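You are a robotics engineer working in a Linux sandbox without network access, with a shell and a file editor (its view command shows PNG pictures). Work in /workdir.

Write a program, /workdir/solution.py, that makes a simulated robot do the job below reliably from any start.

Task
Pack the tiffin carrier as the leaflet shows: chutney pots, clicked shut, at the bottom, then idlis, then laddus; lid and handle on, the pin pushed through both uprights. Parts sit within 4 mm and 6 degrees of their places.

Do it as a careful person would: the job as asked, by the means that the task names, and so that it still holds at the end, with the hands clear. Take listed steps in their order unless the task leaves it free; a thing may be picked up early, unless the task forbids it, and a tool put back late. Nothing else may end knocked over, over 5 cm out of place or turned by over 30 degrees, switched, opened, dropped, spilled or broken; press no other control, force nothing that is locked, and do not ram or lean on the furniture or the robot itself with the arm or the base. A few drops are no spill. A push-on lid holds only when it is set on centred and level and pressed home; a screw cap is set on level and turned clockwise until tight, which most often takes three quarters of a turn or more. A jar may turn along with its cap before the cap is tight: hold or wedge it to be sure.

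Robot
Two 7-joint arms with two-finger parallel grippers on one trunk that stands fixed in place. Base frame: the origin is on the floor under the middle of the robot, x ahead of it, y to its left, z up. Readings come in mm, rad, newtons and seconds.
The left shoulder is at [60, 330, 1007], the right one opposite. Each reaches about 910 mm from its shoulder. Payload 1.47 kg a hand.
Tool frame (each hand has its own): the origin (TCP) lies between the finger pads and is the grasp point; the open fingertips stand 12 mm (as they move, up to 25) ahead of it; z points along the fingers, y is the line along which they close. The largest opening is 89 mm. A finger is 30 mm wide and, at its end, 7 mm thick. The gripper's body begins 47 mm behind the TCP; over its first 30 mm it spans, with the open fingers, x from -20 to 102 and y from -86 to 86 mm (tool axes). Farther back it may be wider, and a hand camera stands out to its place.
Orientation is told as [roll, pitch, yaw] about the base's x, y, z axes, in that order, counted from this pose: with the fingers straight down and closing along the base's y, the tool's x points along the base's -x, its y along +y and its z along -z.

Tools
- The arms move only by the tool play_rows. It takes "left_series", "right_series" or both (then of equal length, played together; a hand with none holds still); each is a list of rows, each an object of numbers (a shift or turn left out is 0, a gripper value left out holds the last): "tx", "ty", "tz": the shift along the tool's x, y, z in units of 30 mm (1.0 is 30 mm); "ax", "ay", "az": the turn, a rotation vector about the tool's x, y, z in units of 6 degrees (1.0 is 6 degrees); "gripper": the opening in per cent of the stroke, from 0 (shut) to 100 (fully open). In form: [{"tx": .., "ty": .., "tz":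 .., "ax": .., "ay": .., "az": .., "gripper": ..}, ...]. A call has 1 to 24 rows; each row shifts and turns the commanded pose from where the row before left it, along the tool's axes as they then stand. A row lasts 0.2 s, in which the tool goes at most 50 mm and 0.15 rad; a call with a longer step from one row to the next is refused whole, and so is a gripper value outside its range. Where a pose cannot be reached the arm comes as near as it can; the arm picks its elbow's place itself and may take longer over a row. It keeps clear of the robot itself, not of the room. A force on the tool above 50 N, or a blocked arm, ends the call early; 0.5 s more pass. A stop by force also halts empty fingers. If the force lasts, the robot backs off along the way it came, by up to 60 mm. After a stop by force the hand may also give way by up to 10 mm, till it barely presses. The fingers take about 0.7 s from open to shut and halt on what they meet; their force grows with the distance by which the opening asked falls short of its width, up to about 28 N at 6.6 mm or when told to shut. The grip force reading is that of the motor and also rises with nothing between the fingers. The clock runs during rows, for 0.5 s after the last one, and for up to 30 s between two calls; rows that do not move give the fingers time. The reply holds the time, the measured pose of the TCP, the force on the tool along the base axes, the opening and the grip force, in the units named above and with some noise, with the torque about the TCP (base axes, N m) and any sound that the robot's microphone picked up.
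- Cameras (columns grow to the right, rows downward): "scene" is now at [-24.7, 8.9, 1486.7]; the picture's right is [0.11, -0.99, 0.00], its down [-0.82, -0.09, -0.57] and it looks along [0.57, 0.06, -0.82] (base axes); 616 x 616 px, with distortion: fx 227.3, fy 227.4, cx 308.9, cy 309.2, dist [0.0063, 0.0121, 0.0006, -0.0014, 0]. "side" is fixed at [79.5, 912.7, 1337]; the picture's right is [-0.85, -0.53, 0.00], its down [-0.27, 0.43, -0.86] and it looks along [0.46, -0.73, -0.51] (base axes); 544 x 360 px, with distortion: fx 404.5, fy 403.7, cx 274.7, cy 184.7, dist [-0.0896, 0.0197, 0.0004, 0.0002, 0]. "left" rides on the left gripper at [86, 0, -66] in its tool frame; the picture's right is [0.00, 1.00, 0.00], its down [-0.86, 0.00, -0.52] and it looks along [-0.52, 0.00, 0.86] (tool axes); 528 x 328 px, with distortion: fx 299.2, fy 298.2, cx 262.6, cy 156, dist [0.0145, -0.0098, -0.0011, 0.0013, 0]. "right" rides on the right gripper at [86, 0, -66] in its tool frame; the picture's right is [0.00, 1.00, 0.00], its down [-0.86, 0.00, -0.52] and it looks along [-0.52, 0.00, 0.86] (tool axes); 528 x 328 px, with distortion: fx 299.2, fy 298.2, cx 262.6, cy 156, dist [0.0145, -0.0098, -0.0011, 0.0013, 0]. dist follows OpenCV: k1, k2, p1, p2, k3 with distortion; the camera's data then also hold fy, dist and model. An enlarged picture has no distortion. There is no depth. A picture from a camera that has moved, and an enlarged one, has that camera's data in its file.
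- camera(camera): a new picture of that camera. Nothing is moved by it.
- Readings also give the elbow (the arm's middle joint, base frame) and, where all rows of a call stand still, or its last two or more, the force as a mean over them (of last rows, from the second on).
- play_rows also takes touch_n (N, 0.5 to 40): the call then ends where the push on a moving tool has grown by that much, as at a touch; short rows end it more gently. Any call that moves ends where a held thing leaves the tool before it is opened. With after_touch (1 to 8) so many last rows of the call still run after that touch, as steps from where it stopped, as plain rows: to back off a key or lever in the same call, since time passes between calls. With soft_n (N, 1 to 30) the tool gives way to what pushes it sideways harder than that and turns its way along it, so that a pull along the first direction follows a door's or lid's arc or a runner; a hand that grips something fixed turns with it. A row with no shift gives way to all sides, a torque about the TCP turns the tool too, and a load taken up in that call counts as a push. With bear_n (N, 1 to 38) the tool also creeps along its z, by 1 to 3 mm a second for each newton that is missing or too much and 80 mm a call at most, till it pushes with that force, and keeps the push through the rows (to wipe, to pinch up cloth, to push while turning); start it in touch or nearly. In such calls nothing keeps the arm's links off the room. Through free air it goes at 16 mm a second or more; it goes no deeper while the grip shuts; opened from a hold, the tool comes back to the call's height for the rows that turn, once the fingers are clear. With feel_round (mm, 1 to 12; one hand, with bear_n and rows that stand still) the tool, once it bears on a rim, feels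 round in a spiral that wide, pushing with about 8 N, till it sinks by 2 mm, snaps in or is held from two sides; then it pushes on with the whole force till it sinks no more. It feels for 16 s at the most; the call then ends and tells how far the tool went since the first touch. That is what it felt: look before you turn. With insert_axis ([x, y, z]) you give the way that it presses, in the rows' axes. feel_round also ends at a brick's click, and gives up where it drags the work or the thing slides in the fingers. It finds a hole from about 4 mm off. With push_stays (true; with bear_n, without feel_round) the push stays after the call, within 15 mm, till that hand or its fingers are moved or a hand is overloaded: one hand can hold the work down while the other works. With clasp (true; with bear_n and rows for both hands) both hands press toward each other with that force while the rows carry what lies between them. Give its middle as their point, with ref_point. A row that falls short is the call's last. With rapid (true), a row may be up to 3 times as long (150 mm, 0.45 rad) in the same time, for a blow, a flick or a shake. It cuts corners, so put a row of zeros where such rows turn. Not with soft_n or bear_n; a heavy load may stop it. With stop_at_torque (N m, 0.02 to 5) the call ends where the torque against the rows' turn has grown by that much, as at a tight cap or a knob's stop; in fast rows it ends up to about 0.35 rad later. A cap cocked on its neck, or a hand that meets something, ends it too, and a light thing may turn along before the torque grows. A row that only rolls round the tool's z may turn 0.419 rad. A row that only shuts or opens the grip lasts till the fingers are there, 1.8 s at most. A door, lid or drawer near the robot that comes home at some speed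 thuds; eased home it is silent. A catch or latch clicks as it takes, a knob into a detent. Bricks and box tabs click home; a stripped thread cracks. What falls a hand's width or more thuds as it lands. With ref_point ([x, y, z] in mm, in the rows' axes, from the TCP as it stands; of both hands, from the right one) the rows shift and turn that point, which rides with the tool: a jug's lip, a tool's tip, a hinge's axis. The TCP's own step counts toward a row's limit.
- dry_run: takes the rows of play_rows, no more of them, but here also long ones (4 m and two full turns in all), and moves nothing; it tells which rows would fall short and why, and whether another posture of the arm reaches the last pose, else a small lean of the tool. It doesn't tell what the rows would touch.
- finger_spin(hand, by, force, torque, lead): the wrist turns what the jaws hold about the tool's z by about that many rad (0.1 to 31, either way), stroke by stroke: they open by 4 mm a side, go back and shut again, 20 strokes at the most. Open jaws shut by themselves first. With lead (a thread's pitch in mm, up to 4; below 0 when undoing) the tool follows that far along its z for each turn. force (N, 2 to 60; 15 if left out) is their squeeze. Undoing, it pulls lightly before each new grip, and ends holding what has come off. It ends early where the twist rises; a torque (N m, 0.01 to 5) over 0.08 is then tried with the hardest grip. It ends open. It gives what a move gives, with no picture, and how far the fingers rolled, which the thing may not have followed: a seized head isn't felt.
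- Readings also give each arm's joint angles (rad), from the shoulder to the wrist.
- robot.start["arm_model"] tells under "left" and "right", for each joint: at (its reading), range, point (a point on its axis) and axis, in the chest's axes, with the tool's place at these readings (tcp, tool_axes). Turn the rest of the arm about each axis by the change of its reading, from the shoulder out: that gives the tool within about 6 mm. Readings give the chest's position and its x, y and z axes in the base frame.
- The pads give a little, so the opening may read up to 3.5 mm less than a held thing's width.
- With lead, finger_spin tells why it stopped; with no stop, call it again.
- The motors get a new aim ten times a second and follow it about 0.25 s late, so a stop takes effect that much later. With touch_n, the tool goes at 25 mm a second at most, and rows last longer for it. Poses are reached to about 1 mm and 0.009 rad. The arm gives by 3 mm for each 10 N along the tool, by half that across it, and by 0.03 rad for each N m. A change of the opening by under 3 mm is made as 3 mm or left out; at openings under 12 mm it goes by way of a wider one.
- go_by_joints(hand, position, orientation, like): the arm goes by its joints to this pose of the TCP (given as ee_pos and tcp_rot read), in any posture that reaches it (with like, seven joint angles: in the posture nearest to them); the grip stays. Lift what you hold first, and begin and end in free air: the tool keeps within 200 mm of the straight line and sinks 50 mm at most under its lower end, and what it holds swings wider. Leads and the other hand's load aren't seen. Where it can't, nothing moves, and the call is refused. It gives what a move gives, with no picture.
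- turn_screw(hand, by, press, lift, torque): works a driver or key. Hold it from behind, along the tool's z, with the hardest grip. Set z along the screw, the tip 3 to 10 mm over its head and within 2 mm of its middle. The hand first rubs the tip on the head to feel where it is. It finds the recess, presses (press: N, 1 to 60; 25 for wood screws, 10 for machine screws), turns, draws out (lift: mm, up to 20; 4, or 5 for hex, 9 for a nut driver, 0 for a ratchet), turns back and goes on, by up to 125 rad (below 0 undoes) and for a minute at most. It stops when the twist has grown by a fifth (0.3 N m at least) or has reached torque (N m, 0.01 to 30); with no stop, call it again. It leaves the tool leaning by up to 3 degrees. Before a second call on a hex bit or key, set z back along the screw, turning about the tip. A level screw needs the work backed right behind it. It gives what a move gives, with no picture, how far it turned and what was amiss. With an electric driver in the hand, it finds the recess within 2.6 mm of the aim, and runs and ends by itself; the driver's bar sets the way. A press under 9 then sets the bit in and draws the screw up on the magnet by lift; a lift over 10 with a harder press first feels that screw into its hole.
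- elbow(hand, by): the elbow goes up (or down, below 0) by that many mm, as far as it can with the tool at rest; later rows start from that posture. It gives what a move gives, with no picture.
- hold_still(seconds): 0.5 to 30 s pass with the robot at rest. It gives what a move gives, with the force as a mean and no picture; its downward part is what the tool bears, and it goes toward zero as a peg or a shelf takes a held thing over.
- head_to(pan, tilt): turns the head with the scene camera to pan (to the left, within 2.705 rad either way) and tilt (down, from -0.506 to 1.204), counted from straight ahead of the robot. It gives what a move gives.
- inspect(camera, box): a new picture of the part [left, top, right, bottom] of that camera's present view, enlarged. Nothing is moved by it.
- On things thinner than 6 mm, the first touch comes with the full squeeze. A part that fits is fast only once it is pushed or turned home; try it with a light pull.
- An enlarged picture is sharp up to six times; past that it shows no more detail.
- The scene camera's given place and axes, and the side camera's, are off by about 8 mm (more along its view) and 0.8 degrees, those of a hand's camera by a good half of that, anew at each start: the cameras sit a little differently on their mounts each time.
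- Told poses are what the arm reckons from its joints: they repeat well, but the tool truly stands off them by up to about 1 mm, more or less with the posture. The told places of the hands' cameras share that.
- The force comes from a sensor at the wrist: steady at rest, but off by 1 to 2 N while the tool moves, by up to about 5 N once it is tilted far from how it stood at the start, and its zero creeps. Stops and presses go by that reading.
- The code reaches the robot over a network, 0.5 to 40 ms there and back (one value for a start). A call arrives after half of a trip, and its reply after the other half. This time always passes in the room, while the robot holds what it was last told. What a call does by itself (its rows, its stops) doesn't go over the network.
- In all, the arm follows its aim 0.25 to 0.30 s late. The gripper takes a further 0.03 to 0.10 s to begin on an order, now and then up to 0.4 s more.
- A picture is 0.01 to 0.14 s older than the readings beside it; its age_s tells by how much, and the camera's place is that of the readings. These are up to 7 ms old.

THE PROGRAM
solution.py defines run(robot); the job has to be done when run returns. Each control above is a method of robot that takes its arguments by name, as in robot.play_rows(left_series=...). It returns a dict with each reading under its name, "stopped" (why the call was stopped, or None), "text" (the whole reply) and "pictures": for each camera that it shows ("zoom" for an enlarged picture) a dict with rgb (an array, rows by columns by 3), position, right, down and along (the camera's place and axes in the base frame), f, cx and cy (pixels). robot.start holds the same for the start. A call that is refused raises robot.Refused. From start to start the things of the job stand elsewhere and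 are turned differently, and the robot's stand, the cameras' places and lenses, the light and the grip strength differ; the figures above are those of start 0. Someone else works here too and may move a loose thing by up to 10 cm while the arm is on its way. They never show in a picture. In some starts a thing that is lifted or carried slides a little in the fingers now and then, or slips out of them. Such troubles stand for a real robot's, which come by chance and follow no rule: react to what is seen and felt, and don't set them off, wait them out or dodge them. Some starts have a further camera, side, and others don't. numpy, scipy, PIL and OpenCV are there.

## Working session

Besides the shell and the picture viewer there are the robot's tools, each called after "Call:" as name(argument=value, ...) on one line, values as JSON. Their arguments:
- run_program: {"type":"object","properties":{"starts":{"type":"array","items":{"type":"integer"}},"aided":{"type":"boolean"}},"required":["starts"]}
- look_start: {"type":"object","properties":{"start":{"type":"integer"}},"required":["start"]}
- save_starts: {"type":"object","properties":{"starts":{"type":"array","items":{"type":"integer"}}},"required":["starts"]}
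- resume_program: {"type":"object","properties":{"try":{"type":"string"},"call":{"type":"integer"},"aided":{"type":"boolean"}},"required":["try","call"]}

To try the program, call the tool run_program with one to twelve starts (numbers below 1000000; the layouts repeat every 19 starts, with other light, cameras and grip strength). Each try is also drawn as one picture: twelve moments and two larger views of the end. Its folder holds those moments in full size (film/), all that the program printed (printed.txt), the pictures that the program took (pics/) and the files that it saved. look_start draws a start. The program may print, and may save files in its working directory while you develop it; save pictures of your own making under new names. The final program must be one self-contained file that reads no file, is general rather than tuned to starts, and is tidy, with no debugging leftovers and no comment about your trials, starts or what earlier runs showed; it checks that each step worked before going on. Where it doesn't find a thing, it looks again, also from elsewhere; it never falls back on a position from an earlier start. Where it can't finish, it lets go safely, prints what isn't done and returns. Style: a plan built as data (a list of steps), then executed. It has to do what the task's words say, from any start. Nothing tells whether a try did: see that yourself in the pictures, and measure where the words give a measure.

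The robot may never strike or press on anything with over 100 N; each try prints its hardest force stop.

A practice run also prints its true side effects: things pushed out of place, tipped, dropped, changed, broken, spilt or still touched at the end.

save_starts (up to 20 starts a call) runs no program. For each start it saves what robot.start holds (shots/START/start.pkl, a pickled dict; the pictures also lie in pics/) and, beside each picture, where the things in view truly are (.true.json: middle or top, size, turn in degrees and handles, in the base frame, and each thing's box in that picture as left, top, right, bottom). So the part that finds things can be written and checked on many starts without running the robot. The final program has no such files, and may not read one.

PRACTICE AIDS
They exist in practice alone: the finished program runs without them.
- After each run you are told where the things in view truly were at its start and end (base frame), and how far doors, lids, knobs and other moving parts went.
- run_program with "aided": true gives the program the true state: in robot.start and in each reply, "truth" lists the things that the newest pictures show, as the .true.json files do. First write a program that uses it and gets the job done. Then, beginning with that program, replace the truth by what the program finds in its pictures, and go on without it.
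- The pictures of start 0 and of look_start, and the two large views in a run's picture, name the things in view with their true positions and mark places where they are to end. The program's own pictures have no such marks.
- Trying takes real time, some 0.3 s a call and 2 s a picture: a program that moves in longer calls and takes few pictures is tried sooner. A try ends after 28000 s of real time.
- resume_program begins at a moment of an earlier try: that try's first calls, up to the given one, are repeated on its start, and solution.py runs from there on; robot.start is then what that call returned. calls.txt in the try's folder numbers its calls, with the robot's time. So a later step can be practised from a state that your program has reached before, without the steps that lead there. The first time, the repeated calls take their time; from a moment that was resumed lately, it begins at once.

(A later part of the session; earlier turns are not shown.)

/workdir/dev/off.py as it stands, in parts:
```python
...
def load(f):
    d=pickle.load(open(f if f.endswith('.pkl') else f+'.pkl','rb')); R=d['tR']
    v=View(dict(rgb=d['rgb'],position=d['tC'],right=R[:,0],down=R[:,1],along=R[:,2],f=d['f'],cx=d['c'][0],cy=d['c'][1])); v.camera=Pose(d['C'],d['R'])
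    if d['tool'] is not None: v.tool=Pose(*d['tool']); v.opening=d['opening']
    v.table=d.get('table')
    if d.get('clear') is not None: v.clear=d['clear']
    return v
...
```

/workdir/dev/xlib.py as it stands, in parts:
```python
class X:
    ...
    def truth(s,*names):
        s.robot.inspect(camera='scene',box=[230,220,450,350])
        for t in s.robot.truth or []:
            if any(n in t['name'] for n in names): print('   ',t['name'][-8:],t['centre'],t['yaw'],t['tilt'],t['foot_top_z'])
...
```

```bash
cd /workdir && cat src/c_sight.py
```

```text
# ---------------------------------------------------------------- pictures

def sample(image, spots):
    """The image's values at these pixels, interpolated; 0 outside of it."""
    flat = np.asarray(spots, np.float32).reshape(-1, 2)
    rows = -(-len(flat) // 1024)
    padded = np.resize(flat, (rows, 1024, 2))
    values = cv2.remap(image, padded[..., 0], padded[..., 1], cv2.INTER_LINEAR)
    return values.reshape(rows * 1024, -1)[:len(flat)].reshape(spots.shape[:-1] + image.shape[2:])


def edge_tensor(rgb, sigma):
    """Per pixel, how the colour changes along x, along both and along y, in units of the picture's grain."""
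    smooth = cv2.GaussianBlur(np.log(rgb + 12.0), (0, 0), sigma)
    dx, dy = cv2.Sobel(smooth, -1, 1, 0), cv2.Sobel(smooth, -1, 0, 1)
    tensor = np.dstack([(a * b).sum(-1) for a, b in ((dx, dx), (dx, dy), (dy, dy))])
    energy = (tensor[..., 0] + tensor[..., 2])[rgb.max(-1) > 0]
    return tensor / np.float32(max(np.median(energy), 0.004 / sigma ** 2))


def chroma(rgb):
    """Logarithms of red against green, of blue against green, and of green."""
    light = np.log(cv2.GaussianBlur(rgb, (0, 0), 1.0) + 4.0)
    return np.dstack([light[..., 0] - light[..., 1], light[..., 2] - light[..., 1], light[..., 1]])


def table_colour(pictures):
    """The commonest greenish colour in these pictures: the table's, as their camera shows it."""
    colours = np.vstack([chroma(rgb)[::3, ::3].reshape(-1, 3) for rgb in pictures])
    colours = colours[(colours[:, 0] < -0.02) & (np.abs(colours[:, 1] + 0.2) < 0.3) & (colours[:, 2] > 3.3)]
    counts, *edges = np.histogram2d(colours[:, 0], colours[:, 1], 100, [[-0.8, 0.2]] * 2)
    peak = np.unravel_index(cv2.GaussianBlur(counts, (0, 0), 2.0).argmax(), counts.shape)
    middle = [edge[index] for edge, index in zip(edges, peak)]
    return np.median(colours[np.linalg.norm(colours[:, :2] - middle, axis=1) < 0.08], 0)


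COLOURS = {                                    # tests on the chroma, counted from the table's
    "table": lambda r, b, g: (np.abs(r) < 0.095) & (np.abs(b) < 0.13) & (g > -1.2),
    "cap": lambda r, b, g: (r > 0.75) & (b > -0.2),
    "laddu": lambda r, b, g: (r > 0.36) & (b < -0.4),
    "pot": lambda r, b, g: (r < 0.07) & (b + r < -0.17) & (b < -0.1),
    "tray": lambda r, b, g: (b > 0.25) & (b - r > 0.25),
    "idli": lambda r, b, g: (np.abs(r - 0.22) < 0.13) & (np.abs(b - 0.05) < 0.15) & (g > -0.1),
    "black": lambda r, b, g: (np.abs(r - 0.2) < 0.12) & (np.abs(b - 0.14) < 0.15) & (g < -0.2),
}


class View:
    """An undistorted picture with its camera's pose (x right, y down, z along)."""

    def __init__(self, picture, mounting=None, table=None):
        u, _, v = np.linalg.svd(np.array([picture["right"], picture["down"], picture["along"]], float).T)
        self.told = Pose(picture["position"], u @ v)
        self.camera = self.told * mounting if mounting else self.told
        self.f, self.centre = picture["f"], np.array([picture["cx"], picture["cy"]])
        self.rgb = np.asarray(picture["rgb"], np.float32)
        self.table, self.tool, self.opening = table, None, None
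        self.clear = np.zeros(self.rgb.shape[:2], np.uint8)
        self.clear[3:-3, 3:-3] = 1
        self.tensors = {}

    def pixels(self, points):
        local = (np.asarray(points, float) - self.camera.p) @ self.camera.R
        return self.centre + self.f * local[..., :2] / np.maximum(local[..., 2:], 1.0)

    def grain(self, place):
        """How many mm a pixel covers at that place."""
        return max((place - self.camera.p) @ self.camera.R[:, 2], 30.0) / self.f

    def on_plane(self, pixels, z):
        """Where the rays through these pixels meet the level plane at height z."""
        flat = (np.asarray(pixels, float) - self.centre) / self.f
        rays = np.concatenate([flat, np.ones_like(flat[..., :1])], -1) @ self.camera.R.T
        return self.camera.p + rays * (z - self.camera.p[2]) / rays[..., 2:]

    def from_above(self, chart, z, image=None):
        """The picture redrawn on a chart, true for what lies at height z; black where unseen."""
        image = self.rgb if image is None else image.astype(np.float32)
        fineness = chart.scale / self.grain(chart.place(np.array(chart.shape[::-1]) / 2, z))
        image = cv2.GaussianBlur(image, (0, 0), 0.4 * fineness) if fineness > 1.3 else image
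        return sample(image, self.pixels(chart.grid(z)))

    def coloured(self, name):
        return COLOURS[name](*np.moveaxis(chroma(self.rgb) - self.table, -1, 0)) & (self.clear > 0)

    def hide(self, solids, margin=1.0):
        """Leaves out what these convex solids cover, and a margin round them."""
        for cloud in solids:
            hull = cv2.convexHull(np.clip(self.pixels(cloud), -5000, 5000).astype(np.int32))
            cv2.fillConvexPoly(self.clear, hull, 0)
            cv2.polylines(self.clear, [hull], True, 0, 1 + int(2 * margin / self.grain(cloud.mean(0))))

    def shows(self, points):
        return sample(self.clear, self.pixels(points)) > 0

    def contrast(self, spots, normals, sigma):
        """How strongly an edge runs through these pixels, across these directions."""
        if sigma not in self.tensors:
            self.tensors[sigma] = edge_tensor(self.rgb, sigma)
        xx, xy, yy = np.moveaxis(sample(self.tensors[sigma], spots), -1, 0)
        across = np.maximum(xx * normals[..., 0] ** 2 + 2 * xy * normals.prod(-1) + yy * normals[..., 1] ** 2, 0)
        along = np.maximum(xx + yy - across, 0)
        return np.maximum(np.sqrt(across) - 0.8 * np.sqrt(along), 0)

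    def trace(self, points, directions):
        """Pixels of outline samples, and the unit normals there."""
        spots = self.pixels(points)
        ahead = self.pixels(points + 0.05 * directions) - spots + 1e-9
        return spots, unit(ahead[..., ::-1] * [1, -1])


class Chart:
    """A grid over the table: columns run along x, rows along y."""

    def __init__(self, low, high, scale):
        self.low, self.scale = np.array(low[:2], float), scale
        self.shape = tuple(np.ceil((np.array(high[:2]) - self.low) / scale).astype(int)[::-1])

    @staticmethod
    def around(place, radius, scale):
        return Chart(np.array(place[:2]) - radius, np.array(place[:2]) + radius, scale)

    def place(self, cell, z):
        flat = self.low + self.scale * np.asarray(cell, float)
        return np.concatenate([flat, np.full_like(flat[..., :1], z)], -1)

    def grid(self, z):
        return self.place(np.dstack(np.meshgrid(np.arange(self.shape[1]), np.arange(self.shape[0]))), z)


def disc_kernel(radius):
    size = 2 * int(round(radius)) + 1
    return cv2.getStructuringElement(cv2.MORPH_ELLIPSE, (size, size))


# ---------------------------------------------------------------- fitting outlines

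ON_TABLE = (20, 20, 0, 0, 0, 10)               # how freely a fit may shift (mm) and turn (degrees)
UNTURNED = (20, 20, 0, 0, 0, 0)


def search(view, outline, pose, shifts=((0, 0, 0),), yaws=(0,), step=2.0):
    """The shifted and turned pose at which an outline lies on the most edges."""
    sigma = min((1.0, 1.6, 2.5, 4.0, 6.5), key=lambda s: abs(s - 0.55 * step / view.grain(pose.p)))
    shifts, best = np.array(shifts, float), (-1.0, pose)
    for yaw in yaws:
        start = Pose(pose.p, pose.R @ turned(yaw))
        samples = outline(start.inverse()(view.camera.p))
        samples = samples[::1 + len(samples) // 200]
        points = start(samples[:, :3])
        spots = view.pixels(points + shifts[:, None])
        normals = view.trace(points, samples[:, 3:6] @ start.R.T)[1]
        found = np.where(sample(view.clear, spots) > 0, np.tanh(view.contrast(spots, normals, sigma) / 3.0), 0.15)
        scores = found @ samples[:, 6] / (samples[:, 6].sum() + 1e-6)
        if scores.max() > best[0]:
            best = (scores.max(), start.shifted(shifts[scores.argmax()]))
    return best[1]


def square(reach, step, axes=((1, 0, 0), (0, 1, 0))):
    """Shifts that cover a square, or as many dimensions as there are axes."""
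    ticks = step * np.arange(-round(reach / step), round(reach / step) + 1)
    return np.array(list(itertools.product(ticks, repeat=len(axes)))) @ np.array(axes, float)


def nearest_edges(view, samples, pose, reach):
    """For each outline sample: its pixel, its normal, how far off the edge lies, and how clear that edge is."""
    spots, normals = view.trace(pose(samples[:, :3]), samples[:, 3:6] @ pose.R.T)
    offsets = np.arange(-np.ceil(reach) - 0.5, np.ceil(reach) + 0.6, 0.5)
    profile = view.contrast(spots[:, None] + offsets[:, None] * normals[:, None], normals[:, None], 1.0)
    before, here, after = profile[:, :-2], profile[:, 1:-1], profile[:, 2:]
    peaks = np.where((here > before) & (here >= after), np.tanh(here / 3.0) ** 2, 0.0)
    pick = (np.arange(len(spots)), (peaks * (1 + 0.1 * np.log1p(here)) / (1 + (offsets[1:-1] / reach) ** 2 * 2)).argmax(1))
    fine = 0.25 * (before[pick] - after[pick]) / np.minimum(before[pick] - 2 * here[pick] + after[pick], -1e-6)
    return spots, normals, offsets[1:-1][pick[1]] + np.clip(fine, -0.25, 0.25), peaks[pick]


def fit(views, outline, pose, freedom, reach=2.5, leeway=0.6):
    """Draws an outline onto the nearest edges in these views. Freedom is told in the pose's own axes.

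    Returns the pose, the share of the outline in view that lies on edges, and the share that is in view.
    """
    free = np.flatnonzero(freedom)
    spread, values = np.array(freedom, float)[free], np.zeros(len(free))

    def moved(change):
        full = np.zeros(6)
        full[free] = change
        return pose * Pose(full[:3], Rotation.from_rotvec(full[3:], degrees=True).as_matrix())

    for span in (reach, reach, reach / 2, leeway, leeway, leeway):
        now, tally = moved(values), np.zeros(3)
        probes = [moved(values + 0.05 * axis) for axis in np.eye(len(free))]
        normal_matrix, pull = np.diag(spread ** -2.0), -values / spread ** 2
        for view in views:
            samples = outline(now.inverse()(view.camera.p))
            tally[2] += samples[:, 6].sum()
            samples = samples[view.shows(now(samples[:, :3]))]
            if len(samples) == 0:
                continue
            grain = view.grain(now(samples[:, :3]).mean(0))
            width = max(span / grain, 1.0)
            spots, normals, offsets, clarity = nearest_edges(view, samples, now, 1.5 * width)
            slopes = np.column_stack([np.sum((view.pixels(p(samples[:, :3])) - spots) * normals, 1) / 0.05 for p in probes])
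            weights = samples[:, 6] * clarity / (1 + (1.5 * offsets / width) ** 2) * grain ** 2 / 1.5
            normal_matrix += slopes.T @ (weights[:, None] * slopes)
            pull += slopes.T @ (weights * offsets)
            tally[:2] += [samples[:, 6] @ (clarity * (np.abs(offsets) <= width)), samples[:, 6].sum()]
        values = values + np.linalg.solve(normal_matrix, pull)
    return moved(values), tally[0] / (tally[1] + 1e-6), tally[1] / (tally[2] + 1e-6)


# ---------------------------------------------------------------- calibration

def speckle(view, chart, z):
    """The table's fine texture from above, and where it is seen."""
    seen = (view.from_above(chart, z, view.coloured("table")) > 0.5).astype(np.uint8)
    seen = cv2.erode(cv2.morphologyEx(seen, cv2.MORPH_CLOSE, disc_kernel(1)), disc_kernel(3)).astype(np.float32)
    light = np.log(view.from_above(chart, z).sum(-1) + 3.0) * seen

    def mean(sigma):
        return cv2.GaussianBlur(light, (0, 0), sigma) / (cv2.GaussianBlur(seen, (0, 0), sigma) + 1e-3)

    return np.clip(mean(0.9) - mean(4.0), -0.05, 0.05) * seen, seen


def same_spots(first, second, reach, half=22):
    """Pairs of chart cells at which two speckle images show the same patch."""
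    pairs, edge = [], half + reach
    for row, column in itertools.product(*(range(edge, n - edge, 32) for n in first[0].shape)):
        patch = np.s_[row - half:row + half + 1, column - half:column + half + 1]
        if min(first[1][patch].mean(), second[1][patch].mean()) < 0.9:
            continue
        surround = second[0][row - edge:row + edge + 1, column - edge:column + edge + 1]
        match = cv2.matchTemplate(surround, first[0][patch], cv2.TM_CCOEFF_NORMED)
        _, best, _, (u, v) = cv2.minMaxLoc(match)
        if best > 0.35 and 0 < min(u, v) and max(u, v) < 2 * reach:
            below = np.array([match[v, u - 1], match[v - 1, u]])
            above = np.array([match[v, u + 1], match[v + 1, u]])
            peak = np.array([u, v]) + 0.5 * (below - above) / (below - 2 * best + above)
            pairs.append([[column, row], peak - reach + [column, row]])
    return np.array(pairs, float).reshape(-1, 2, 2)


def fingertips_seen(view, first_time):
    """The point between the fingertips, in the axes of the camera that shows them."""
    outline, pose = finger_outline(view.opening), view.tool
    if first_time:
        pose = search(view, outline, pose, square(12, 1.5, view.camera.R.T) * 1.0, step=1.5)
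    pose, support, _ = fit([view], outline, pose, (20, 20, 20, 0, 0, 0), reach=1.5, leeway=0.3)
    if support < 0.5:
        raise Trouble("a hand camera does not show its fingers clearly")
    return view.camera.inverse()(pose([0, 0, tip_ahead(view.opening)]))


def calibrate(views, fingers, target):
    """How a hand camera sits on its mount, and the table's height.

    The view of the fingers fixes the camera's place; views of one spot from several sides fix its turn.
    """
    chart, guess = Chart.around(target, 230.0, 1.15), np.zeros(4)
    truly = fingers.told.inverse()(fingers.tool([0, 0, tip_ahead(fingers.opening)]))

    def apply(values):
        turn = Rotation.from_rotvec(values[:3] / 300.0).as_matrix()
        mounting = Pose(truly - turn @ anchor, turn)
        for view in [*views, fingers]:
            view.camera = view.told * mounting
        return mounting, target[2] + values[3]

    def misfit(values):
        z = apply(values)[1]
        gaps = [(a.on_plane(here, z) - b.on_plane(there, z))[:, :2].ravel() for a, b, here, there in links]
        return np.concatenate(gaps + [values / 10.0])

    for reach in (20, 4):
        anchor = fingertips_seen(fingers, first_time=reach > 4)
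        height, links = apply(guess)[1], []
        textures = [speckle(view, chart, height) for view in views]
        for i, j in itertools.combinations(range(len(views)), 2):
            spots = chart.place(same_spots(textures[i], textures[j], reach), height)
            if len(spots) > 3:
                links.append((views[i], views[j], views[i].pixels(spots[:, 0]), views[j].pixels(spots[:, 1])))
        if len(links) < len(views):
            raise Trouble("too little of the table was seen to calibrate a hand camera")
        for scale in (3.0, 0.7):
            guess = least_squares(misfit, guess, loss="cauchy", f_scale=scale).x
    if np.median(np.abs(misfit(guess))) > 1.0:
        raise Trouble("the views of the table do not agree")
    return apply(guess)
```

```bash
cd /workdir && cat dev/off.py dev/dbg.py dev/xlib.py dev/x9.py dev/mont.py; sed -n '/^class Eyes/,$p' dev/old_pictures.py
```

```text
import sys,pickle,glob,json; sys.path.insert(0,'/workdir')
exec(''.join(open(f).read() for f in sorted(glob.glob('/workdir/src/*.py')))+open('/workdir/dev/dbg.py').read())
def load(f):
    d=pickle.load(open(f if f.endswith('.pkl') else f+'.pkl','rb')); R=d['tR']
    v=View(dict(rgb=d['rgb'],position=d['tC'],right=R[:,0],down=R[:,1],along=R[:,2],f=d['f'],cx=d['c'][0],cy=d['c'][1])); v.camera=Pose(d['C'],d['R'])
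    if d['tool'] is not None: v.tool=Pose(*d['tool']); v.opening=d['opening']
    v.table=d.get('table')
    if d.get('clear') is not None: v.clear=d['clear']
    return v
def startview(i,c):
    p=pickle.load(open(f'/workdir/shots/{i}/start.pkl','rb'))['pictures'][c]
    K=np.array([[p['f'],0,p['cx']],[0,p['fy'],p['cy']],[0,0,1]]); K2=K.copy(); K2[1,1]=p['f']
    return View(dict(p,rgb=cv2.undistort(p['rgb'],K,p['dist'],None,K2)))
def draw(v,lines,k=2,gain=1.0,col=(0,255,255)):
    im=cv2.resize(np.clip(v.rgb[:,:,::-1]*gain,0,255).astype(np.uint8),None,fx=k,fy=k,interpolation=cv2.INTER_CUBIC)
    for P in lines:
        for q in (v.pixels(np.atleast_2d(P))+.5)*k-.5:
            if abs(q).max()<1e4: cv2.circle(im,tuple(int(a) for a in (q*16).round()),10,col,-1,cv2.LINE_AA,4)
    return im
def sheet(ims,cols,out='/tmp/a.png'):
    H=max(i.shape[0] for i in ims);W=max(i.shape[1] for i in ims); M=np.zeros((-(-len(ims)//cols)*H,cols*W,3),np.uint8)
    for k,i in enumerate(ims): M[k//cols*H:k//cols*H+i.shape[0],k%cols*W:k%cols*W+i.shape[1]]=i if i.ndim==3 else i[...,None]
    cv2.imwrite(out,M)
def label(im,t):
    im=np.ascontiguousarray(im); cv2.putText(im,str(t),(3,14),0,0.5,(0,255,255),1); return im
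def gradn(v,P,Tn,sig=0.8):
    if not hasattr(v,'_g'):
        L=cv2.GaussianBlur(np.log(v.rgb+10),(0,0),sig); v._g=(cv2.Sobel(L,-1,1,0)/8,cv2.Sobel(L,-1,0,1)/8)
    a=v.pixels(P); t=v.pixels(P+Tn)-a; t/=np.linalg.norm(t,axis=-1,keepdims=True); a=a.astype(np.float32)
    gx,gy=(cv2.remap(g,a[...,0],a[...,1],cv2.INTER_LINEAR) for g in v._g)
    return np.sqrt(((gx*t[...,1:]-gy*t[...,:1])**2).mean(-1))
def rzmap(vs,c,rs,zs):
    th=np.radians(np.arange(0,360,3)); out=np.zeros((len(zs),len(rs)))
    for i,z in enumerate(zs):
        P=np.stack([c[0]+np.outer(rs,np.cos(th)),c[1]+np.outer(rs,np.sin(th)),np.full((len(rs),len(th)),z)],-1); T=np.stack([-np.sin(th),np.cos(th),0*th],-1)*.1
        out[i]=sum(np.tanh(gradn(v,P,T)/.05).mean(1) for v in vs)/len(vs)
    return out
def plane(v,O,ax,ay,w,h,k,gain=1.5,step=5):
    O,ax,ay=map(np.array,(O,ax,ay)); U,V=np.meshgrid(np.arange(w[0],w[1],1/k),np.arange(h[0],h[1],1/k))
    uv=v.pixels(O+U[...,None]*ax+V[...,None]*ay).astype(np.float32)
    im=np.clip(cv2.remap(v.rgb,uv[...,0],uv[...,1],cv2.INTER_CUBIC)[:,:,::-1]*gain,0,255).astype(np.uint8).copy()
    for a in range(int(np.ceil(w[0]/step))*step,int(w[1]),step):
        x=int((a-w[0])*k); cv2.putText(im,str(a),(x-8,im.shape[0]-3),0,.35,(0,255,255))
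        for b in range(int(np.ceil(h[0]/step))*step,int(h[1]),step): cv2.circle(im,(x,int((b-h[0])*k)),1,(0,255,255),-1)
    for b in range(int(np.ceil(h[0]/step))*step,int(h[1]),step): cv2.putText(im,str(b),(0,int((b-h[0])*k)+4),0,.35,(0,255,255))
    return im

def show(v,items,k=1,gain=1.0):
    return draw(v,[p(o(p.inverse()(v.camera.p))[::2,:3]) for o,p in items],k,gain)
SETS=sorted(glob.glob('/workdir/runs/013_*'))+['/workdir/runs/012_start22']
import os

# ======== development only ========
import pickle,time,sys
np.set_printoptions(precision=1,suppress=True,linewidth=170)
def dump(name,v):
    cv2.imwrite(name+'.jpg',v.rgb[:,:,::-1].astype(np.uint8))
    pickle.dump(dict(rgb=v.rgb.astype(np.uint8),C=v.camera.p,R=v.camera.R,tC=v.told.p,tR=v.told.R,f=v.f,c=v.centre,tool=(v.tool.p,v.tool.R) if hasattr(v,'tool') else None,opening=getattr(v,'opening',None)),open(name+'.pkl','wb'))
def ball(P,r): return np.array(P,float)+r*np.vstack([np.eye(3),-np.eye(3)])
class Spy:
    def __init__(s,r): s.r=r; s.start=r.start; s.Refused=r.Refused; s.n=0; s.log=open('log.txt','w'); s.truth=None
    def __getattr__(s,name):
        def f(**k):
            s.n+=1; r=getattr(s.r,name)(**k)
            if 'truth' in r: s.truth=r['truth']
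            t=[l for l in r['text'].split('\n') if not l.startswith(('left_','right_','chest','head','t:','left joints','right joints'))]
            h='left' if 'left_series' in k or k.get('hand')=='left' else 'right' if 'right_series' in k or k.get('hand')=='right' else None
            o={a:b for a,b in k.items() if 'series' not in a}
            if h: print(s.n,name,h[0],len(k.get(h+'_series',[])),o,'t',r['t'],r[h+'_ee_pos'],np.degrees(r[h+'_tcp_rot'])[::-1],'F',r[h+'_force'],'w',r[h+'_width'],r[h+'_gripper_force'],'q',np.degrees(r[h+'_joint angles']).round().astype(int),t or '',file=s.log,flush=True)
            elif name=='hold_still': print(s.n,name,r['left_force'],r['right_force'],t or '',file=s.log,flush=True)
            else: print(s.n,name,o,file=s.log,flush=True)
            return r
        return f
class X:
    def __init__(s,robot):
        np.set_printoptions(precision=1,suppress=True,linewidth=150)
        s.robot=Spy(robot); s.rd=dict(robot.start); s.L=Arm(s.robot,s.rd,'left'); s.R=Arm(s.robot,s.rd,'right'); s.E=Eyes(s.robot) if 'left' in robot.start['pictures'] and 'scene' in robot.start['pictures'] else None
    def rep(s,a,t,st=''):
        txt=[l for l in s.rd['text'].split('\n') if 'sound' in l.lower() or 'click' in l.lower() or 'heard' in l.lower()]
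        print(t,s.robot.n,a.pose.p,'aim',a.aim.p-a.pose.p,'F',a.reading('force'),'w',a.width,a.squeeze,(st or '')[:40],txt or '')
    def over(s,a,g,h=985,opening=None):
        H=max(h,a.aim.p[2]); a.go(Pose([*a.aim.p[:2],H],a.aim.R)); a.go(Pose([*g.p[:2],H],g.R),opening=opening); a.tuck()
    def down(s,a,g,slow=25,n=4,t='down'):
        a.go(g.raised(slow)); st=a.line(g,speed=25,touch_n=n); s.rep(a,t,st); return st
    def truth(s,*names):
        s.robot.inspect(camera='scene',box=[230,220,450,350])
        for t in s.robot.truth or []:
            if any(n in t['name'] for n in names): print('   ',t['name'][-8:],t['centre'],t['yaw'],t['tilt'],t['foot_top_z'])
    def pic(s,a,name,box=None):
        v=View(s.robot.inspect(camera=a.side,box=box or [0,0,528,328])['pictures']['zoom']); v.tool,v.opening=a.pose,a.width; dump(name,v)
def run(robot):
    x=X(robot); L,R,E=x.L,x.R,x.E; robot=x.robot; rng=np.random.default_rng(int(abs(L.pose.p[0]*10)))
    for a in (R,L):
        if abs(a.pose.p[1])>450: a.grip(30); a.go(Pose([*a.aim.p[:2],1200],a.aim.R))
        a.go(tool_pose([380,np.sign(a.shoulder[1])*340,1200],120 if a.twist(a.pose)<0 else 240),opening=60); a.tuck()
    r=robot.head_to(pan=0.1,tilt=0.95); where=View(r['pictures']['scene']).camera if 'scene' in r['pictures'] else E.take('scene').camera
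    things={}
    for k,(y0,y1) in enumerate(((-640,-160),(-220,300),(240,740))):
        P=np.array([[a,b,740] for a in (220,880) for b in (y0,y1)]); v=E.frame_on('scene',where,P); dump(f'head{k}',v)
        for t in robot.truth: things[tuple(t['centre'])]=t
    things=list(things.values()); pickle.dump(things,open('truth.pkl','wb'))
    tx=min(530,np.mean([t["centre"][0] for t in things])-60)
    for a,T in ((L,[tx,300,740]),(R,[tx,-170,740])):
        vs=[]; order=[(60,0,380),(60,20,370),(180,20,370),(180,0,390),(300,20,370),(300,0,380)]
        for yaw,lean,d in order if a.twist(a.pose)<0 else order[::-1]:
            a.go(viewpoint(T,d,yaw,lean)); a.tuck(); vs.append(E.take(a.side,[44,0,484,273])); dump(f'cal_{a.side}_{len(vs)}',vs[-1])
            if len(vs)==3:
                robot.hold_still(seconds=0.5); dump(f'again_{a.side}',E.take(a.side,[44,0,484,273]))
            if len(vs)==4: x.pic(a,f'fin_{a.side}',[114,140,414,328])
        m,z=calibrate(vs,T); E.mounting[a.side]=m; print('CAL',m.p,Rotation.from_matrix(m.R).as_rotvec(degrees=True).round(2).tolist(),round(z,1))
        a.grip(80)
        for name,r in ((('tin',80),('pot',60),('frame',0)) if a is L else (('idli',70),('lid',80),('handle',95),('pin',115))):
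            t=[t for t in things if name in t['name'].split()]; t=min(t,key=lambda t:apart(t['centre'],a.shoulder)); c=np.array(t['centre'])
            for _ in range(50):
                yaw=rng.uniform(70,290)
                if name=='handle': yaw=t['yaw']+180*rng.integers(2)
                if name=='pin': yaw=t['yaw']+90+180*rng.integers(2)
                if name=='frame': yaw=t['yaw']+90+180*rng.integers(2)
                g=viewpoint(c,290,yaw,22) if name=='frame' else tool_pose([*c[:2],c[2]+150],yaw,rng.uniform(0,10))
                fr=[t for t in things if 'frame' in t['name']][0]['centre']
                if apart(g.p,fr)<200: g.p[2]=max(g.p[2],960)
                if a.slack(g)>10 and min(g.p[1],g([110,0,0])[1]+60)>-380: break
            else: continue
            x.over(a,g,h=max(960,g.p[2])); a.go(g)
            dump(name,E.by_hand(a,ball(c,r or 100)))
        a.go(a.aim.raised(max(0,960-a.aim.p[2]))); a.go(Pose([380,np.sign(a.shoulder[1])*340,1200],tool_pose([0,0,0],np.clip(a.twist(a.pose),-120,120)+180).R))
import sys,cv2,numpy as np
# mont.py out cols scale [r] files...
out,cols,sc=sys.argv[1],int(sys.argv[2]),float(sys.argv[3]); fs=sys.argv[4:]
rot=False
if fs[0]=='r': rot=True; fs=fs[1:]
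ims=[]
for f in filter(__import__("os").path.exists,fs):
    im=cv2.imread(f)
    if rot: im=im[::-1,::-1].copy()
    im=cv2.resize(im,None,fx=sc,fy=sc,interpolation=cv2.INTER_CUBIC if sc>=1 else cv2.INTER_AREA)
    cv2.putText(im,'/'.join(f.split('/')[-1:]),(3,12),0,0.45,(0,255,255),1); ims.append(im)
H=max(i.shape[0] for i in ims);W=max(i.shape[1] for i in ims)
rows=-(-len(ims)//cols); M=np.zeros((rows*H,cols*W,3),np.uint8)
for k,i in enumerate(ims): M[k//cols*H:k//cols*H+i.shape[0],k%cols*W:k%cols*W+i.shape[1]]=i
cv2.imwrite(out,M)
class Eyes:
    """Takes enlarged pictures and corrects their camera's pose."""

    def __init__(self, robot):
        self.robot = robot
        self.lenses = robot.start["pictures"]
        self.mounting = {}

    def take(self, camera, box=None):
        rows, columns = self.lenses[camera]["rgb"].shape[:2]
        box = [0, 0, columns, rows] if box is None else [int(round(side)) for side in box]
        reply = self.robot.inspect(camera=camera, box=box)
        return View(reply["pictures"]["zoom"], self.mounting.get(camera))

    def frame_on(self, camera, where, points):
        """A picture that just holds the points, by the camera that stands at that pose."""
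        lens = self.lenses[camera]
        size = np.array(lens["rgb"].shape[1::-1], float)
        local = where.inverse()(points)
        spots = np.array([lens["cx"], lens["cy"]]) + lens["f"] * local[:, :2] / np.maximum(local[:, 2:], 1.0)
        low, high = np.clip(spots.min(0), 0, size), np.clip(spots.max(0), 0, size)
        half = size * np.clip(((high - low) / size).max(), 1 / 6, 1.0) / 2
        middle = np.clip((low + high) / 2, half, size - half)
        return self.take(camera, [*(middle - half), *(middle + half)])

    def hand_camera(self, arm):
        """The pose of an arm's camera now."""
        axes = np.column_stack([[0.0, 1.0, 0.0], np.cross(GAZE, [0.0, 1.0, 0.0]), GAZE])
        return arm.pose * Pose(LENS, axes) * self.mounting.get(arm.side, Pose([0, 0, 0]))

    def by_hand(self, arm, points=None):
        view = self.take(arm.side) if points is None else self.frame_on(arm.side, self.hand_camera(arm), points)
        view.tool, view.opening = arm.pose, arm.width
        return view
```

```bash
cd /workdir && cat dev/x12.py dev/x10.py; ls runs runs/013_start20 runs/013_start20/* | head -120; ls shots/3 shots/3/pics
```

```text
def run(robot):
    x=X(robot); L,R=x.L,x.R; robot=x.robot
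    def where(name,near=None):
        robot.inspect(camera='side',box=[0,0,544,360]); t=[t for t in robot.truth if name in t['name'].split()]
        if near is not None: t=[min(t,key=lambda t:np.linalg.norm(np.array(t['centre'])-near))]
        print('  *',name,[(a['centre'],a['yaw'],a['tilt'],a['foot_top_z']) for a in t]); return np.array([*t[0]['centre'][:2],740.]),wrap(t[0]['yaw']+90,180)-90
    F,fy=np.array([599,52.5,740.]),-80
    def tin(T,ty,level,F,fy,off=0):
        az=180+wrap(ty+90-180,180); g=tool_pose(np.array([*T,740])+57.3*heading(az)+[0,0,48],az-90)
        x.over(L,g,h=880,opening=30); x.down(L,g,slow=30); L.grip(0)
        L.go(L.aim.raised(60)); az=180+wrap(fy+90-180,180)
        p=tool_pose(F+57.3*heading(az)+[off,0,52+44*level],az-90); L.go(Pose([L.aim.p[0]-60,L.aim.p[1],980],L.aim.R))
        x.over(L,p,h=980)
        x.down(L,Pose([*p.p[:2],max(915,p.p[2]+16)],p.R),slow=50,n=3,t='tips'); x.down(L,p.raised(-5),slow=17,n=5,t='seat')
        L.grip(22); x.over(L,p,h=970); where('tin',F+[0,0,28+44*level])
    def food(P,size,k,az,lean,plean,level,r,tipz,shift):
        w=size; off=lambda y,l: tool_pose([0,0,0],y,l)([0,0,-(tip_ahead(w)-7)])+[0,0,tipz+7]+shift*heading(y+180)
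        g=tool_pose(np.array([*P,744])+off(196,plean),196,plean); x.over(R,g,h=860,opening=size+9); x.down(R,g,slow=25)
        ask=size-2.4 if size>40 else size-1.8
        R.play([dict(gripper=100*ask/STROKE),{},{},{}]); R.force(); print('   ask',round(ask,1),R.width,R.squeeze)
        if R.line(R.aim.raised(50)): print('   left?',R.width,R.squeeze); R.go(R.aim.raised(40))
        yaw=fy+az+180; p=tool_pose(F+r*heading(fy+az)+[0,0,8+44*level]+off(yaw,lean),yaw,lean)
        R.go(Pose([R.aim.p[0]-70,R.aim.p[1]-20,965],R.aim.R)); x.over(R,p,h=965); x.pic(R,f'food{level}_{az}'); x.down(R,p.raised(-1),slow=45,n=2.5,t='seat'); R.grip(R.width+4); x.over(R,p,h=965); print('  want',(F+r*heading(fy+az))[:2])
    R.go(R.aim.raised(50))
    for P,az,lean,pl in (([739,-88],90,0,10),([760,-162],210,4,12),([782,-236],330,4,15)): food(P,48,2,az,lean,pl,1,29.3,6,-2)
    x.pic(R,'idlis'); x.over(R,tool_pose([450,-300,0],180)); where('idli'); F,fy=where('frame'); fy=-90+wrap(fy+90,180)
    tin([727,236],-114,2,F,fy); L.go(tool_pose([450,340,1050],180))
    for P,az,lean,pl in (([670,-113],90,0,0),([690,-182],210,0,0),([710,-251],330,0,8)): food(P,38,3.5,az,lean,pl,2,24,10,4)
    x.pic(R,'laddus'); x.over(R,tool_pose([450,-300,0],180)); where('laddu'); F,fy=where('frame'); fy=-90+wrap(fy+90,180)
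    g=tool_pose([482,-44,740+11.5+tip_ahead(48)],fy+270); x.over(R,g,h=965,opening=66); x.down(R,g,slow=15); R.grip(0); x.rep(R,'lid')
    p=tool_pose(F+[0,0,137+11.5+tip_ahead(48)],fy+270); x.over(R,p,h=975); x.pic(R,'lid_hover'); x.down(R,p.raised(-6),slow=52,n=4,t='seat'); R.grip(60); x.over(R,p); where('lid')
    g=tool_pose([455,-383,740+50+8],172); x.over(R,g,opening=40); x.down(R,g,slow=40); R.grip(0); x.rep(R,'handle')
    F,fy=where('frame'); fy=-90+wrap(fy+90,180)
    p=tool_pose(F+[0,0,156+58],fy+180); x.over(R,p,h=1000); x.pic(R,'handle_hover'); x.down(R,p.raised(-5),slow=35,n=4,t='seat'); R.grip(45); x.over(R,p,h=1020); where('handle')
    d=heading(101); K=np.array([496,-232,756])-74.5*d; g=tool_pose(K+[0,0,12],101); x.over(R,g,h=1020,opening=36); x.down(R,g,slow=25); R.grip(0); x.rep(R,'pin'); R.go(R.aim.raised(40))
    F,fy=where('frame'); fy=-90+wrap(fy+90,180); at=lambda s: tool_pose(F+s*heading(fy)+[0,0,162.5+12],fy+180)
    R.go(at(240)); x.pic(R,'pin_hover'); where('pin')
    x.rep(R,'in',R.line(at(83),speed=25,touch_n=2.5)); R.grip(36); R.go(R.aim.raised(60)); where('pin'); where('frame')
    x.over(R,tool_pose(F-[60,0,0],180,10),h=1040); x.pic(R,'end')
def run(robot):
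    x=X(robot); L,R=x.L,x.R; robot=x.robot
    def where(name,near=None):
        robot.inspect(camera='side',box=[0,0,544,360]); t=[t for t in robot.truth if name in t['name'].split()]
        if near is not None: t=[min(t,key=lambda t:np.linalg.norm(np.array(t['centre'])-near))]
        print('  *',name,[(a['centre'],a['yaw'],a['tilt'],a['foot_top_z']) for a in t]); return np.array([*t[0]['centre'][:2],740.]),wrap(t[0]['yaw']+90,180)-90
    R.go(R.aim.raised(40)); R.go(tool_pose([400,-340,1200],90)); R.go(tool_pose([450,-150,1000],90),opening=48)
    L.go(tool_pose([450,300,1100],270)); L.go(viewpoint([450,-150,1100],300,270,-59)); v=View(robot.inspect(camera='left',box=[114,60,414,246])['pictures']['zoom'],Pose([4.4,-5.5,1.8])); v.tool=R.pose; dump('back',v)
    L.go(tool_pose([450,300,1050],180)); R.go(tool_pose([420,-340,1050],180))
    F,fy=np.array([632,66,740.]),-94
    def tin(T,ty,level,F,fy,off=0):
        az=180+wrap(ty+90-180,180); g=tool_pose(np.array([*T,740])+57.3*heading(az)+[0,0,48],az-90)
        x.over(L,g,h=880,opening=30); x.down(L,g,slow=30); L.grip(0)
        L.go(L.aim.raised(60)); az=180+wrap(fy+90-180,180)
        p=tool_pose(F+57.3*heading(az)+[off,0,52+44*level],az-90); L.go(Pose([L.aim.p[0]-60,L.aim.p[1],980],L.aim.R))
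        x.over(L,p,h=980)
        x.down(L,Pose([*p.p[:2],max(915,p.p[2]+16)],p.R),slow=50,n=3,t='tips'); x.down(L,p.raised(-5),slow=17,n=5,t='seat')
        L.grip(22); x.over(L,p,h=970); where('tin',F+[0,0,28+44*level])
    tin([532,516],103,0,F,fy); tin([700,453],-94,1,F,fy,1.5)
    F,fy=where('frame'); fy=-90+wrap(fy+90,180)
    g=tool_pose(F-62*heading(fy)+[0,0,172],fy-90); x.over(L,g,h=970,opening=30); x.down(L,g,slow=30); L.grip(0); x.rep(L,'upright')
    rel=standing(F,fy).inverse()*g; L.go(g.raised(4),speed=30); x.rep(L,'lift'); print(L.reading('moment')*100); where('frame')
    g=standing([600,50,740],-80)*rel; L.go(g.raised(4),speed=60); x.rep(L,'moved'); where('frame'); x.down(L,g.raised(-1),slow=4,n=6); L.grip(30); x.over(L,g); L.go(tool_pose([450,340,1050],180))
    F,fy=where('frame'); fy=-90+wrap(fy+90,180); where('tin',F+[0,0,72])
    def food(P,size,k,az,lean,plean,level,r,tipz):
        w=size; off=lambda y,l: tool_pose([0,0,0],y,l)([0,0,-(tip_ahead(w)-7)])+[0,0,tipz+7]-1.5*heading(y+180)
        g=tool_pose(np.array([*P,744])+off(196,plean),196,plean); x.over(R,g,h=860,opening=size+9); x.down(R,g,slow=25)
        ask=size-0.8
        for _ in range(4):
            R.grip(ask+3.2); R.grip(ask); print('   ask',round(ask,1),R.width,R.squeeze)
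            if R.squeeze>2.4: break
            ask-=np.clip((3.2-R.squeeze)/k,0.4,1.0)
        R.go(R.aim.raised(50)); yaw=fy+az+180; p=tool_pose(F+r*heading(fy+az)+[0,0,8+44*level]+off(yaw,lean),yaw,lean)
        R.go(Pose([R.aim.p[0]-70,R.aim.p[1]-20,965],R.aim.R)); x.over(R,p,h=965); x.pic(R,f'food{level}_{az}'); x.down(R,p.raised(-1),slow=45,n=2.5,t='seat'); R.grip(R.width+5); x.over(R,p,h=965); print('  want',(F+r*heading(fy+az))[:2])
    for P,az,lean,pl in (([739,-88],90,0,10),([760,-162],210,5,12),([782,-236],330,5,15)): food(P,48,1.3,az,lean,pl,1,29.3,4)
    x.over(R,tool_pose([450,-300,0],180)); where('idli'); F,fy=where('frame'); fy=-90+wrap(fy+90,180)
    tin([727,236],-114,2,F,fy); L.go(tool_pose([450,340,1050],180))
    for P,az,lean,pl in (([670,-113],90,0,0),([690,-182],210,0,0),([710,-251],330,0,8)): food(P,38,3.5,az,lean,pl,2,24,9)
    x.over(R,tool_pose([450,-300,0],180)); where('laddu'); F,fy=where('frame'); fy=-90+wrap(fy+90,180)
    g=tool_pose([482,-44,740+11.5+tip_ahead(48)],fy+270); x.over(R,g,h=965,opening=66); x.down(R,g,slow=15); R.grip(0); x.rep(R,'lid')
    p=tool_pose(F+[0,0,137+11.5+tip_ahead(48)],fy+270); x.over(R,p,h=975); x.pic(R,'lid_hover'); x.down(R,p.raised(-6),slow=52,n=4,t='seat'); R.grip(60); x.over(R,p); where('lid')
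    g=tool_pose([455,-383,740+50+8],172); x.over(R,g,opening=40); x.down(R,g,slow=40); R.grip(0); x.rep(R,'handle')
    F,fy=where('frame'); fy=-90+wrap(fy+90,180)
    p=tool_pose(F+[0,0,156+58],fy+180); x.over(R,p,h=1000); x.pic(R,'handle_hover'); x.down(R,p.raised(-5),slow=35,n=4,t='seat'); R.grip(45); x.over(R,p,h=1020); where('handle')
    d=heading(101); K=np.array([496,-232,756])-74.5*d; g=tool_pose(K+[0,0,12],101); x.over(R,g,h=1020,opening=36); x.down(R,g,slow=25); R.grip(0); x.rep(R,'pin'); R.go(R.aim.raised(40))
    F,fy=where('frame'); fy=-90+wrap(fy+90,180); at=lambda s: tool_pose(F+s*heading(fy)+[0,0,162.5+12],fy+180)
    R.go(at(240)); x.pic(R,'pin_hover'); where('pin')
    L.go(tool_pose([420,200,1020],180,30)); g=viewpoint(F+80*heading(fy)+[0,0,162],280,165,75); print('slack',L.slack(g))
    x.rep(R,'in',R.line(at(83),speed=25,touch_n=2.5)); R.grip(36); R.go(R.aim.raised(60)); where('pin'); where('frame')
    x.over(R,tool_pose(F-[60,0,0],180,10),h=1040); x.pic(R,'end')
runs/013_start20/again_left.jpg
runs/013_start20/again_left.pkl
runs/013_start20/again_right.jpg
runs/013_start20/again_right.pkl
runs/013_start20/cal_left_1.jpg
runs/013_start20/cal_left_1.pkl
runs/013_start20/cal_left_2.jpg
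runs/013_start20/cal_left_2.pkl
runs/013_start20/cal_left_3.jpg
runs/013_start20/cal_left_3.pkl
runs/013_start20/cal_left_4.jpg
runs/013_start20/cal_left_4.pkl
runs/013_start20/cal_left_5.jpg
runs/013_start20/cal_left_5.pkl
runs/013_start20/cal_left_6.jpg
runs/013_start20/cal_left_6.pkl
runs/013_start20/cal_right_1.jpg
runs/013_start20/cal_right_1.pkl
runs/013_start20/cal_right_2.jpg
runs/013_start20/cal_right_2.pkl
runs/013_start20/cal_right_3.jpg
runs/013_start20/cal_right_3.pkl
runs/013_start20/cal_right_4.jpg
runs/013_start20/cal_right_4.pkl
runs/013_start20/cal_right_5.jpg
runs/013_start20/cal_right_5.pkl
runs/013_start20/cal_right_6.jpg
runs/013_start20/cal_right_6.pkl
runs/013_start20/calls.txt
runs/013_start20/film.png
runs/013_start20/fin_left.jpg
runs/013_start20/fin_left.pkl
runs/013_start20/fin_right.jpg
runs/013_start20/fin_right.pkl
runs/013_start20/frame.jpg
runs/013_start20/frame.pkl
runs/013_start20/handle.jpg
runs/013_start20/handle.pkl
runs/013_start20/head0.jpg
runs/013_start20/head0.pkl
runs/013_start20/head1.jpg
runs/013_start20/head1.pkl
runs/013_start20/head2.jpg
runs/013_start20/head2.pkl
runs/013_start20/lid.jpg
runs/013_start20/lid.pkl
runs/013_start20/log.txt
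runs/013_start20/pin.jpg
runs/013_start20/pin.pkl
runs/013_start20/pot.jpg
runs/013_start20/pot.pkl
runs/013_start20/printed.txt
runs/013_start20/solution.py
runs/013_start20/tin.jpg
runs/013_start20/tin.pkl
runs/013_start20/truth.pkl

runs:
002_start0
003_start0
004_start0
005_start0
006_start0
007_start0
008_start0
009_start0
010_start0
011_start0
012_start20
012_start22
012_start23
012_start27
013_start20
013_start23
013_start25
013_start27
013_start30
013_start32
013_start34
013_start35
013_start36
014_start0
015_start0
016_start0
017_start0
018_start0
019_start0
020_start0
021_start0
022_start0
023_start0

runs/013_start20:
again_left.jpg
again_left.pkl
again_right.jpg
again_right.pkl
cal_left_1.jpg
cal_left_1.pkl
cal_left_2.jpg
cal_left_2.pkl
cal_left_3.jpg
cal_left_3.pkl
cal_left_4.jpg
cal_left_4.pkl
cal_left_5.jpg
cal_left_5.pkl
cal_left_6.jpg
cal_left_6.pkl
cal_right_1.jpg
cal_right_1.pkl
cal_right_2.jpg
cal_right_2.pkl
cal_right_3.jpg
cal_right_3.pkl
cal_right_4.jpg
cal_right_4.pkl
cal_right_5.jpg
cal_right_5.pkl
cal_right_6.jpg
shots/3:
pics
start.pkl

shots/3/pics:
000_left.json
000_left.png
000_left.true.json
000_right.json
000_right.png
000_right.true.json
000_scene.json
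000_scene.png
000_scene.true.json
000_side.json
000_side.png
000_side.true.json
```

```bash
cd /workdir && python3 dev/mont.py /tmp/a.png 3 1 runs/013_start20/head{2,1,0}.jpg runs/013_start27/head{2,1,0}.jpg && python3 -c "
import pickle
for t in pickle.load(open('runs/013_start20/truth.pkl','rb')): print(t)
"; cat shots/3/pics/000_scene.true.json | head -c 1500
```

```text
{'name': 'tiffin carrier frame', 'centre': [677.0, 117.0, 830.0], 'size': [127.0, 120.0, 180.0], 'yaw': 176.0, 'tilt': 0, 'foot_top_z': [740.0, 920.0]}
{'name': 'tiffin tin', 'centre': [738.0, 301.0, 764.0], 'size': [134.0, 118.0, 48.0], 'yaw': 12.0, 'tilt': 0, 'foot_top_z': [740.0, 788.0]}
{'name': 'tiffin tin', 'centre': [786.0, 507.0, 764.0], 'size': [134.0, 118.0, 48.0], 'yaw': -108.0, 'tilt': 0, 'foot_top_z': [740.0, 788.0]}
{'name': 'tiffin tin', 'centre': [521.0, 490.0, 764.0], 'size': [134.0, 118.0, 48.0], 'yaw': 101.0, 'tilt': 0, 'foot_top_z': [740.0, 788.0]}
{'name': 'green chutney pot', 'centre': [598.0, 315.0, 755.0], 'size': [44.0, 44.0, 30.0], 'yaw': -78.0, 'tilt': 0, 'foot_top_z': [740.0, 770.0]}
{'name': 'small idli', 'centre': [771.0, -42.0, 755.0], 'size': [48.0, 46.0, 22.0], 'yaw': -82.0, 'tilt': 0, 'foot_top_z': [744.0, 766.0]}
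{'name': 'boondi laddu', 'centre': [699.0, -57.0, 761.0], 'size': [38.0, 36.0, 34.0], 'yaw': -82.0, 'tilt': 0, 'foot_top_z': [744.0, 778.0]}
{'name': 'green chutney pot', 'centre': [615.0, 233.0, 755.0], 'size': [44.0, 44.0, 30.0], 'yaw': -58.0, 'tilt': 0, 'foot_top_z': [740.0, 770.0]}
{'name': 'small idli', 'centre': [781.0, -118.0, 755.0], 'size': [48.0, 46.0, 22.0], 'yaw': -82.0, 'tilt': 0, 'foot_top_z': [744.0, 766.0]}
{'name': 'boondi laddu', 'centre': [709.0, -128.0, 761.0], 'size': [38.0, 36.0, 34.0], 'yaw': -82.0, 'tilt': 0, 'foot_top_z': [744.0, 778.0]}
{'name': 'green chutney pot', 'centre': [544.0, 116.0, 755.0], 'size': [44.0, 44.0, 30.0], 'yaw': 3.0, 'tilt': 0, 'foot_top_z': [740.0, 770.0]}
{'name': 'small idli', 'centre': [792.0, -194.0, 755.0], 'size': [48.0, 46.0, 22.0], 'yaw': -82.0, 'tilt': 0, 'foot_top_z': [744.0, 766.0]}
{'name': 'boondi laddu', 'centre': [719.0, -199.0, 761.0], 'size': [38.0, 36.0, 34.0], 'yaw': -82.0, 'tilt': 0, 'foot_top_z': [744.0, 778.0]}
{'name': 'tiffin lid', 'centre': [505.0, 9.0, 749.0], 'size': [117.0, 117.0, 19.0], 'yaw': -96.0, 'tilt': 0, 'foot_top_z': [740.0, 759.0]}
{'name': 'tiffin handle', 'centre': [568.0, -283.0, 769.0], 'size': [138.0, 30.0, 59.0], 'yaw': 106.0, 'tilt': 0, 'foot_top_z': [740.0, 799.0]}
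{'name': 'tiffin locking pin', 'centre': [468.0, -177.0, 756.0], 'size': [16.0, 16.0, 174.0], 'yaw': 168.0, 'tilt': 90, 'foot_top_z': [748.0, 764.0]}
{"time_s": 0.0, "things": [{"name": "tiffin carrier frame", "centre": [492.0, 125.0, 830.0], "size": [127.0, 120.0, 180.0], "yaw": 2.0, "tilt": 0, "foot_top_z": [740.0, 920.0], "box": [307, 243, 339, 305]}, {"name": "tiffin tin", "centre": [547.0, 268.0, 764.0], "size": [134.0, 118.0, 48.0], "yaw": 176.0, "tilt": 0, "foot_top_z": [740.0, 788.0], "box": [275, 251, 307, 282]}, {"name": "tiffin tin", "centre": [653.0, 436.0, 764.0], "size": [134.0, 118.0, 48.0], "yaw": 179.0, "tilt": 0, "foot_top_z": [740.0, 788.0], "box": [246, 225, 275, 252]}, {"name": "tiffin tin", "centre": [321.0, 561.0, 764.0], "size": [134.0, 118.0, 48.0], "yaw": -38.0, "tilt": 0, "foot_top_z": [740.0, 788.0], "box": [168, 276, 210, 311]}, {"name": "green chutney pot", "centre": [495.0, 396.0, 755.0], "size": [44.0, 44.0, 30.0], "yaw": -41.0, "tilt": 0, "foot_top_z": [740.0, 770.0], "box": [248, 263, 261, 277]}, {"name": "small idli", "centre": [622.0, -32.0, 755.0], "size": [48.0, 46.0, 22.0], "yaw": -86.0, "tilt": 0, "foot_top_z": [744.0, 766.0], "box": [365, 267, 378, 278]}, {"name": "boondi laddu", "centre": [549.0, -42.0, 761.0], "size": [38.0, 36.0, 34.0], "yaw": -86.0, "tilt": 0, "foot_top_z": [744.0, 778.0], "box": [366, 282, 377, 292]}, {"name": "green chutney pot", "centre": [424.0, 307.0, 755.0], "size": [44.0, 44.0, 30.0], "yaw": -98.0, "tilt": 0, "foot_top_z": [740.0, 770.0], "box": [263, 283, 276, 297]}, {"name": "small idli", "centre": [627.0, -109.0, 755.0], "size": [48.0, 46.0, 22.0], "ya
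```

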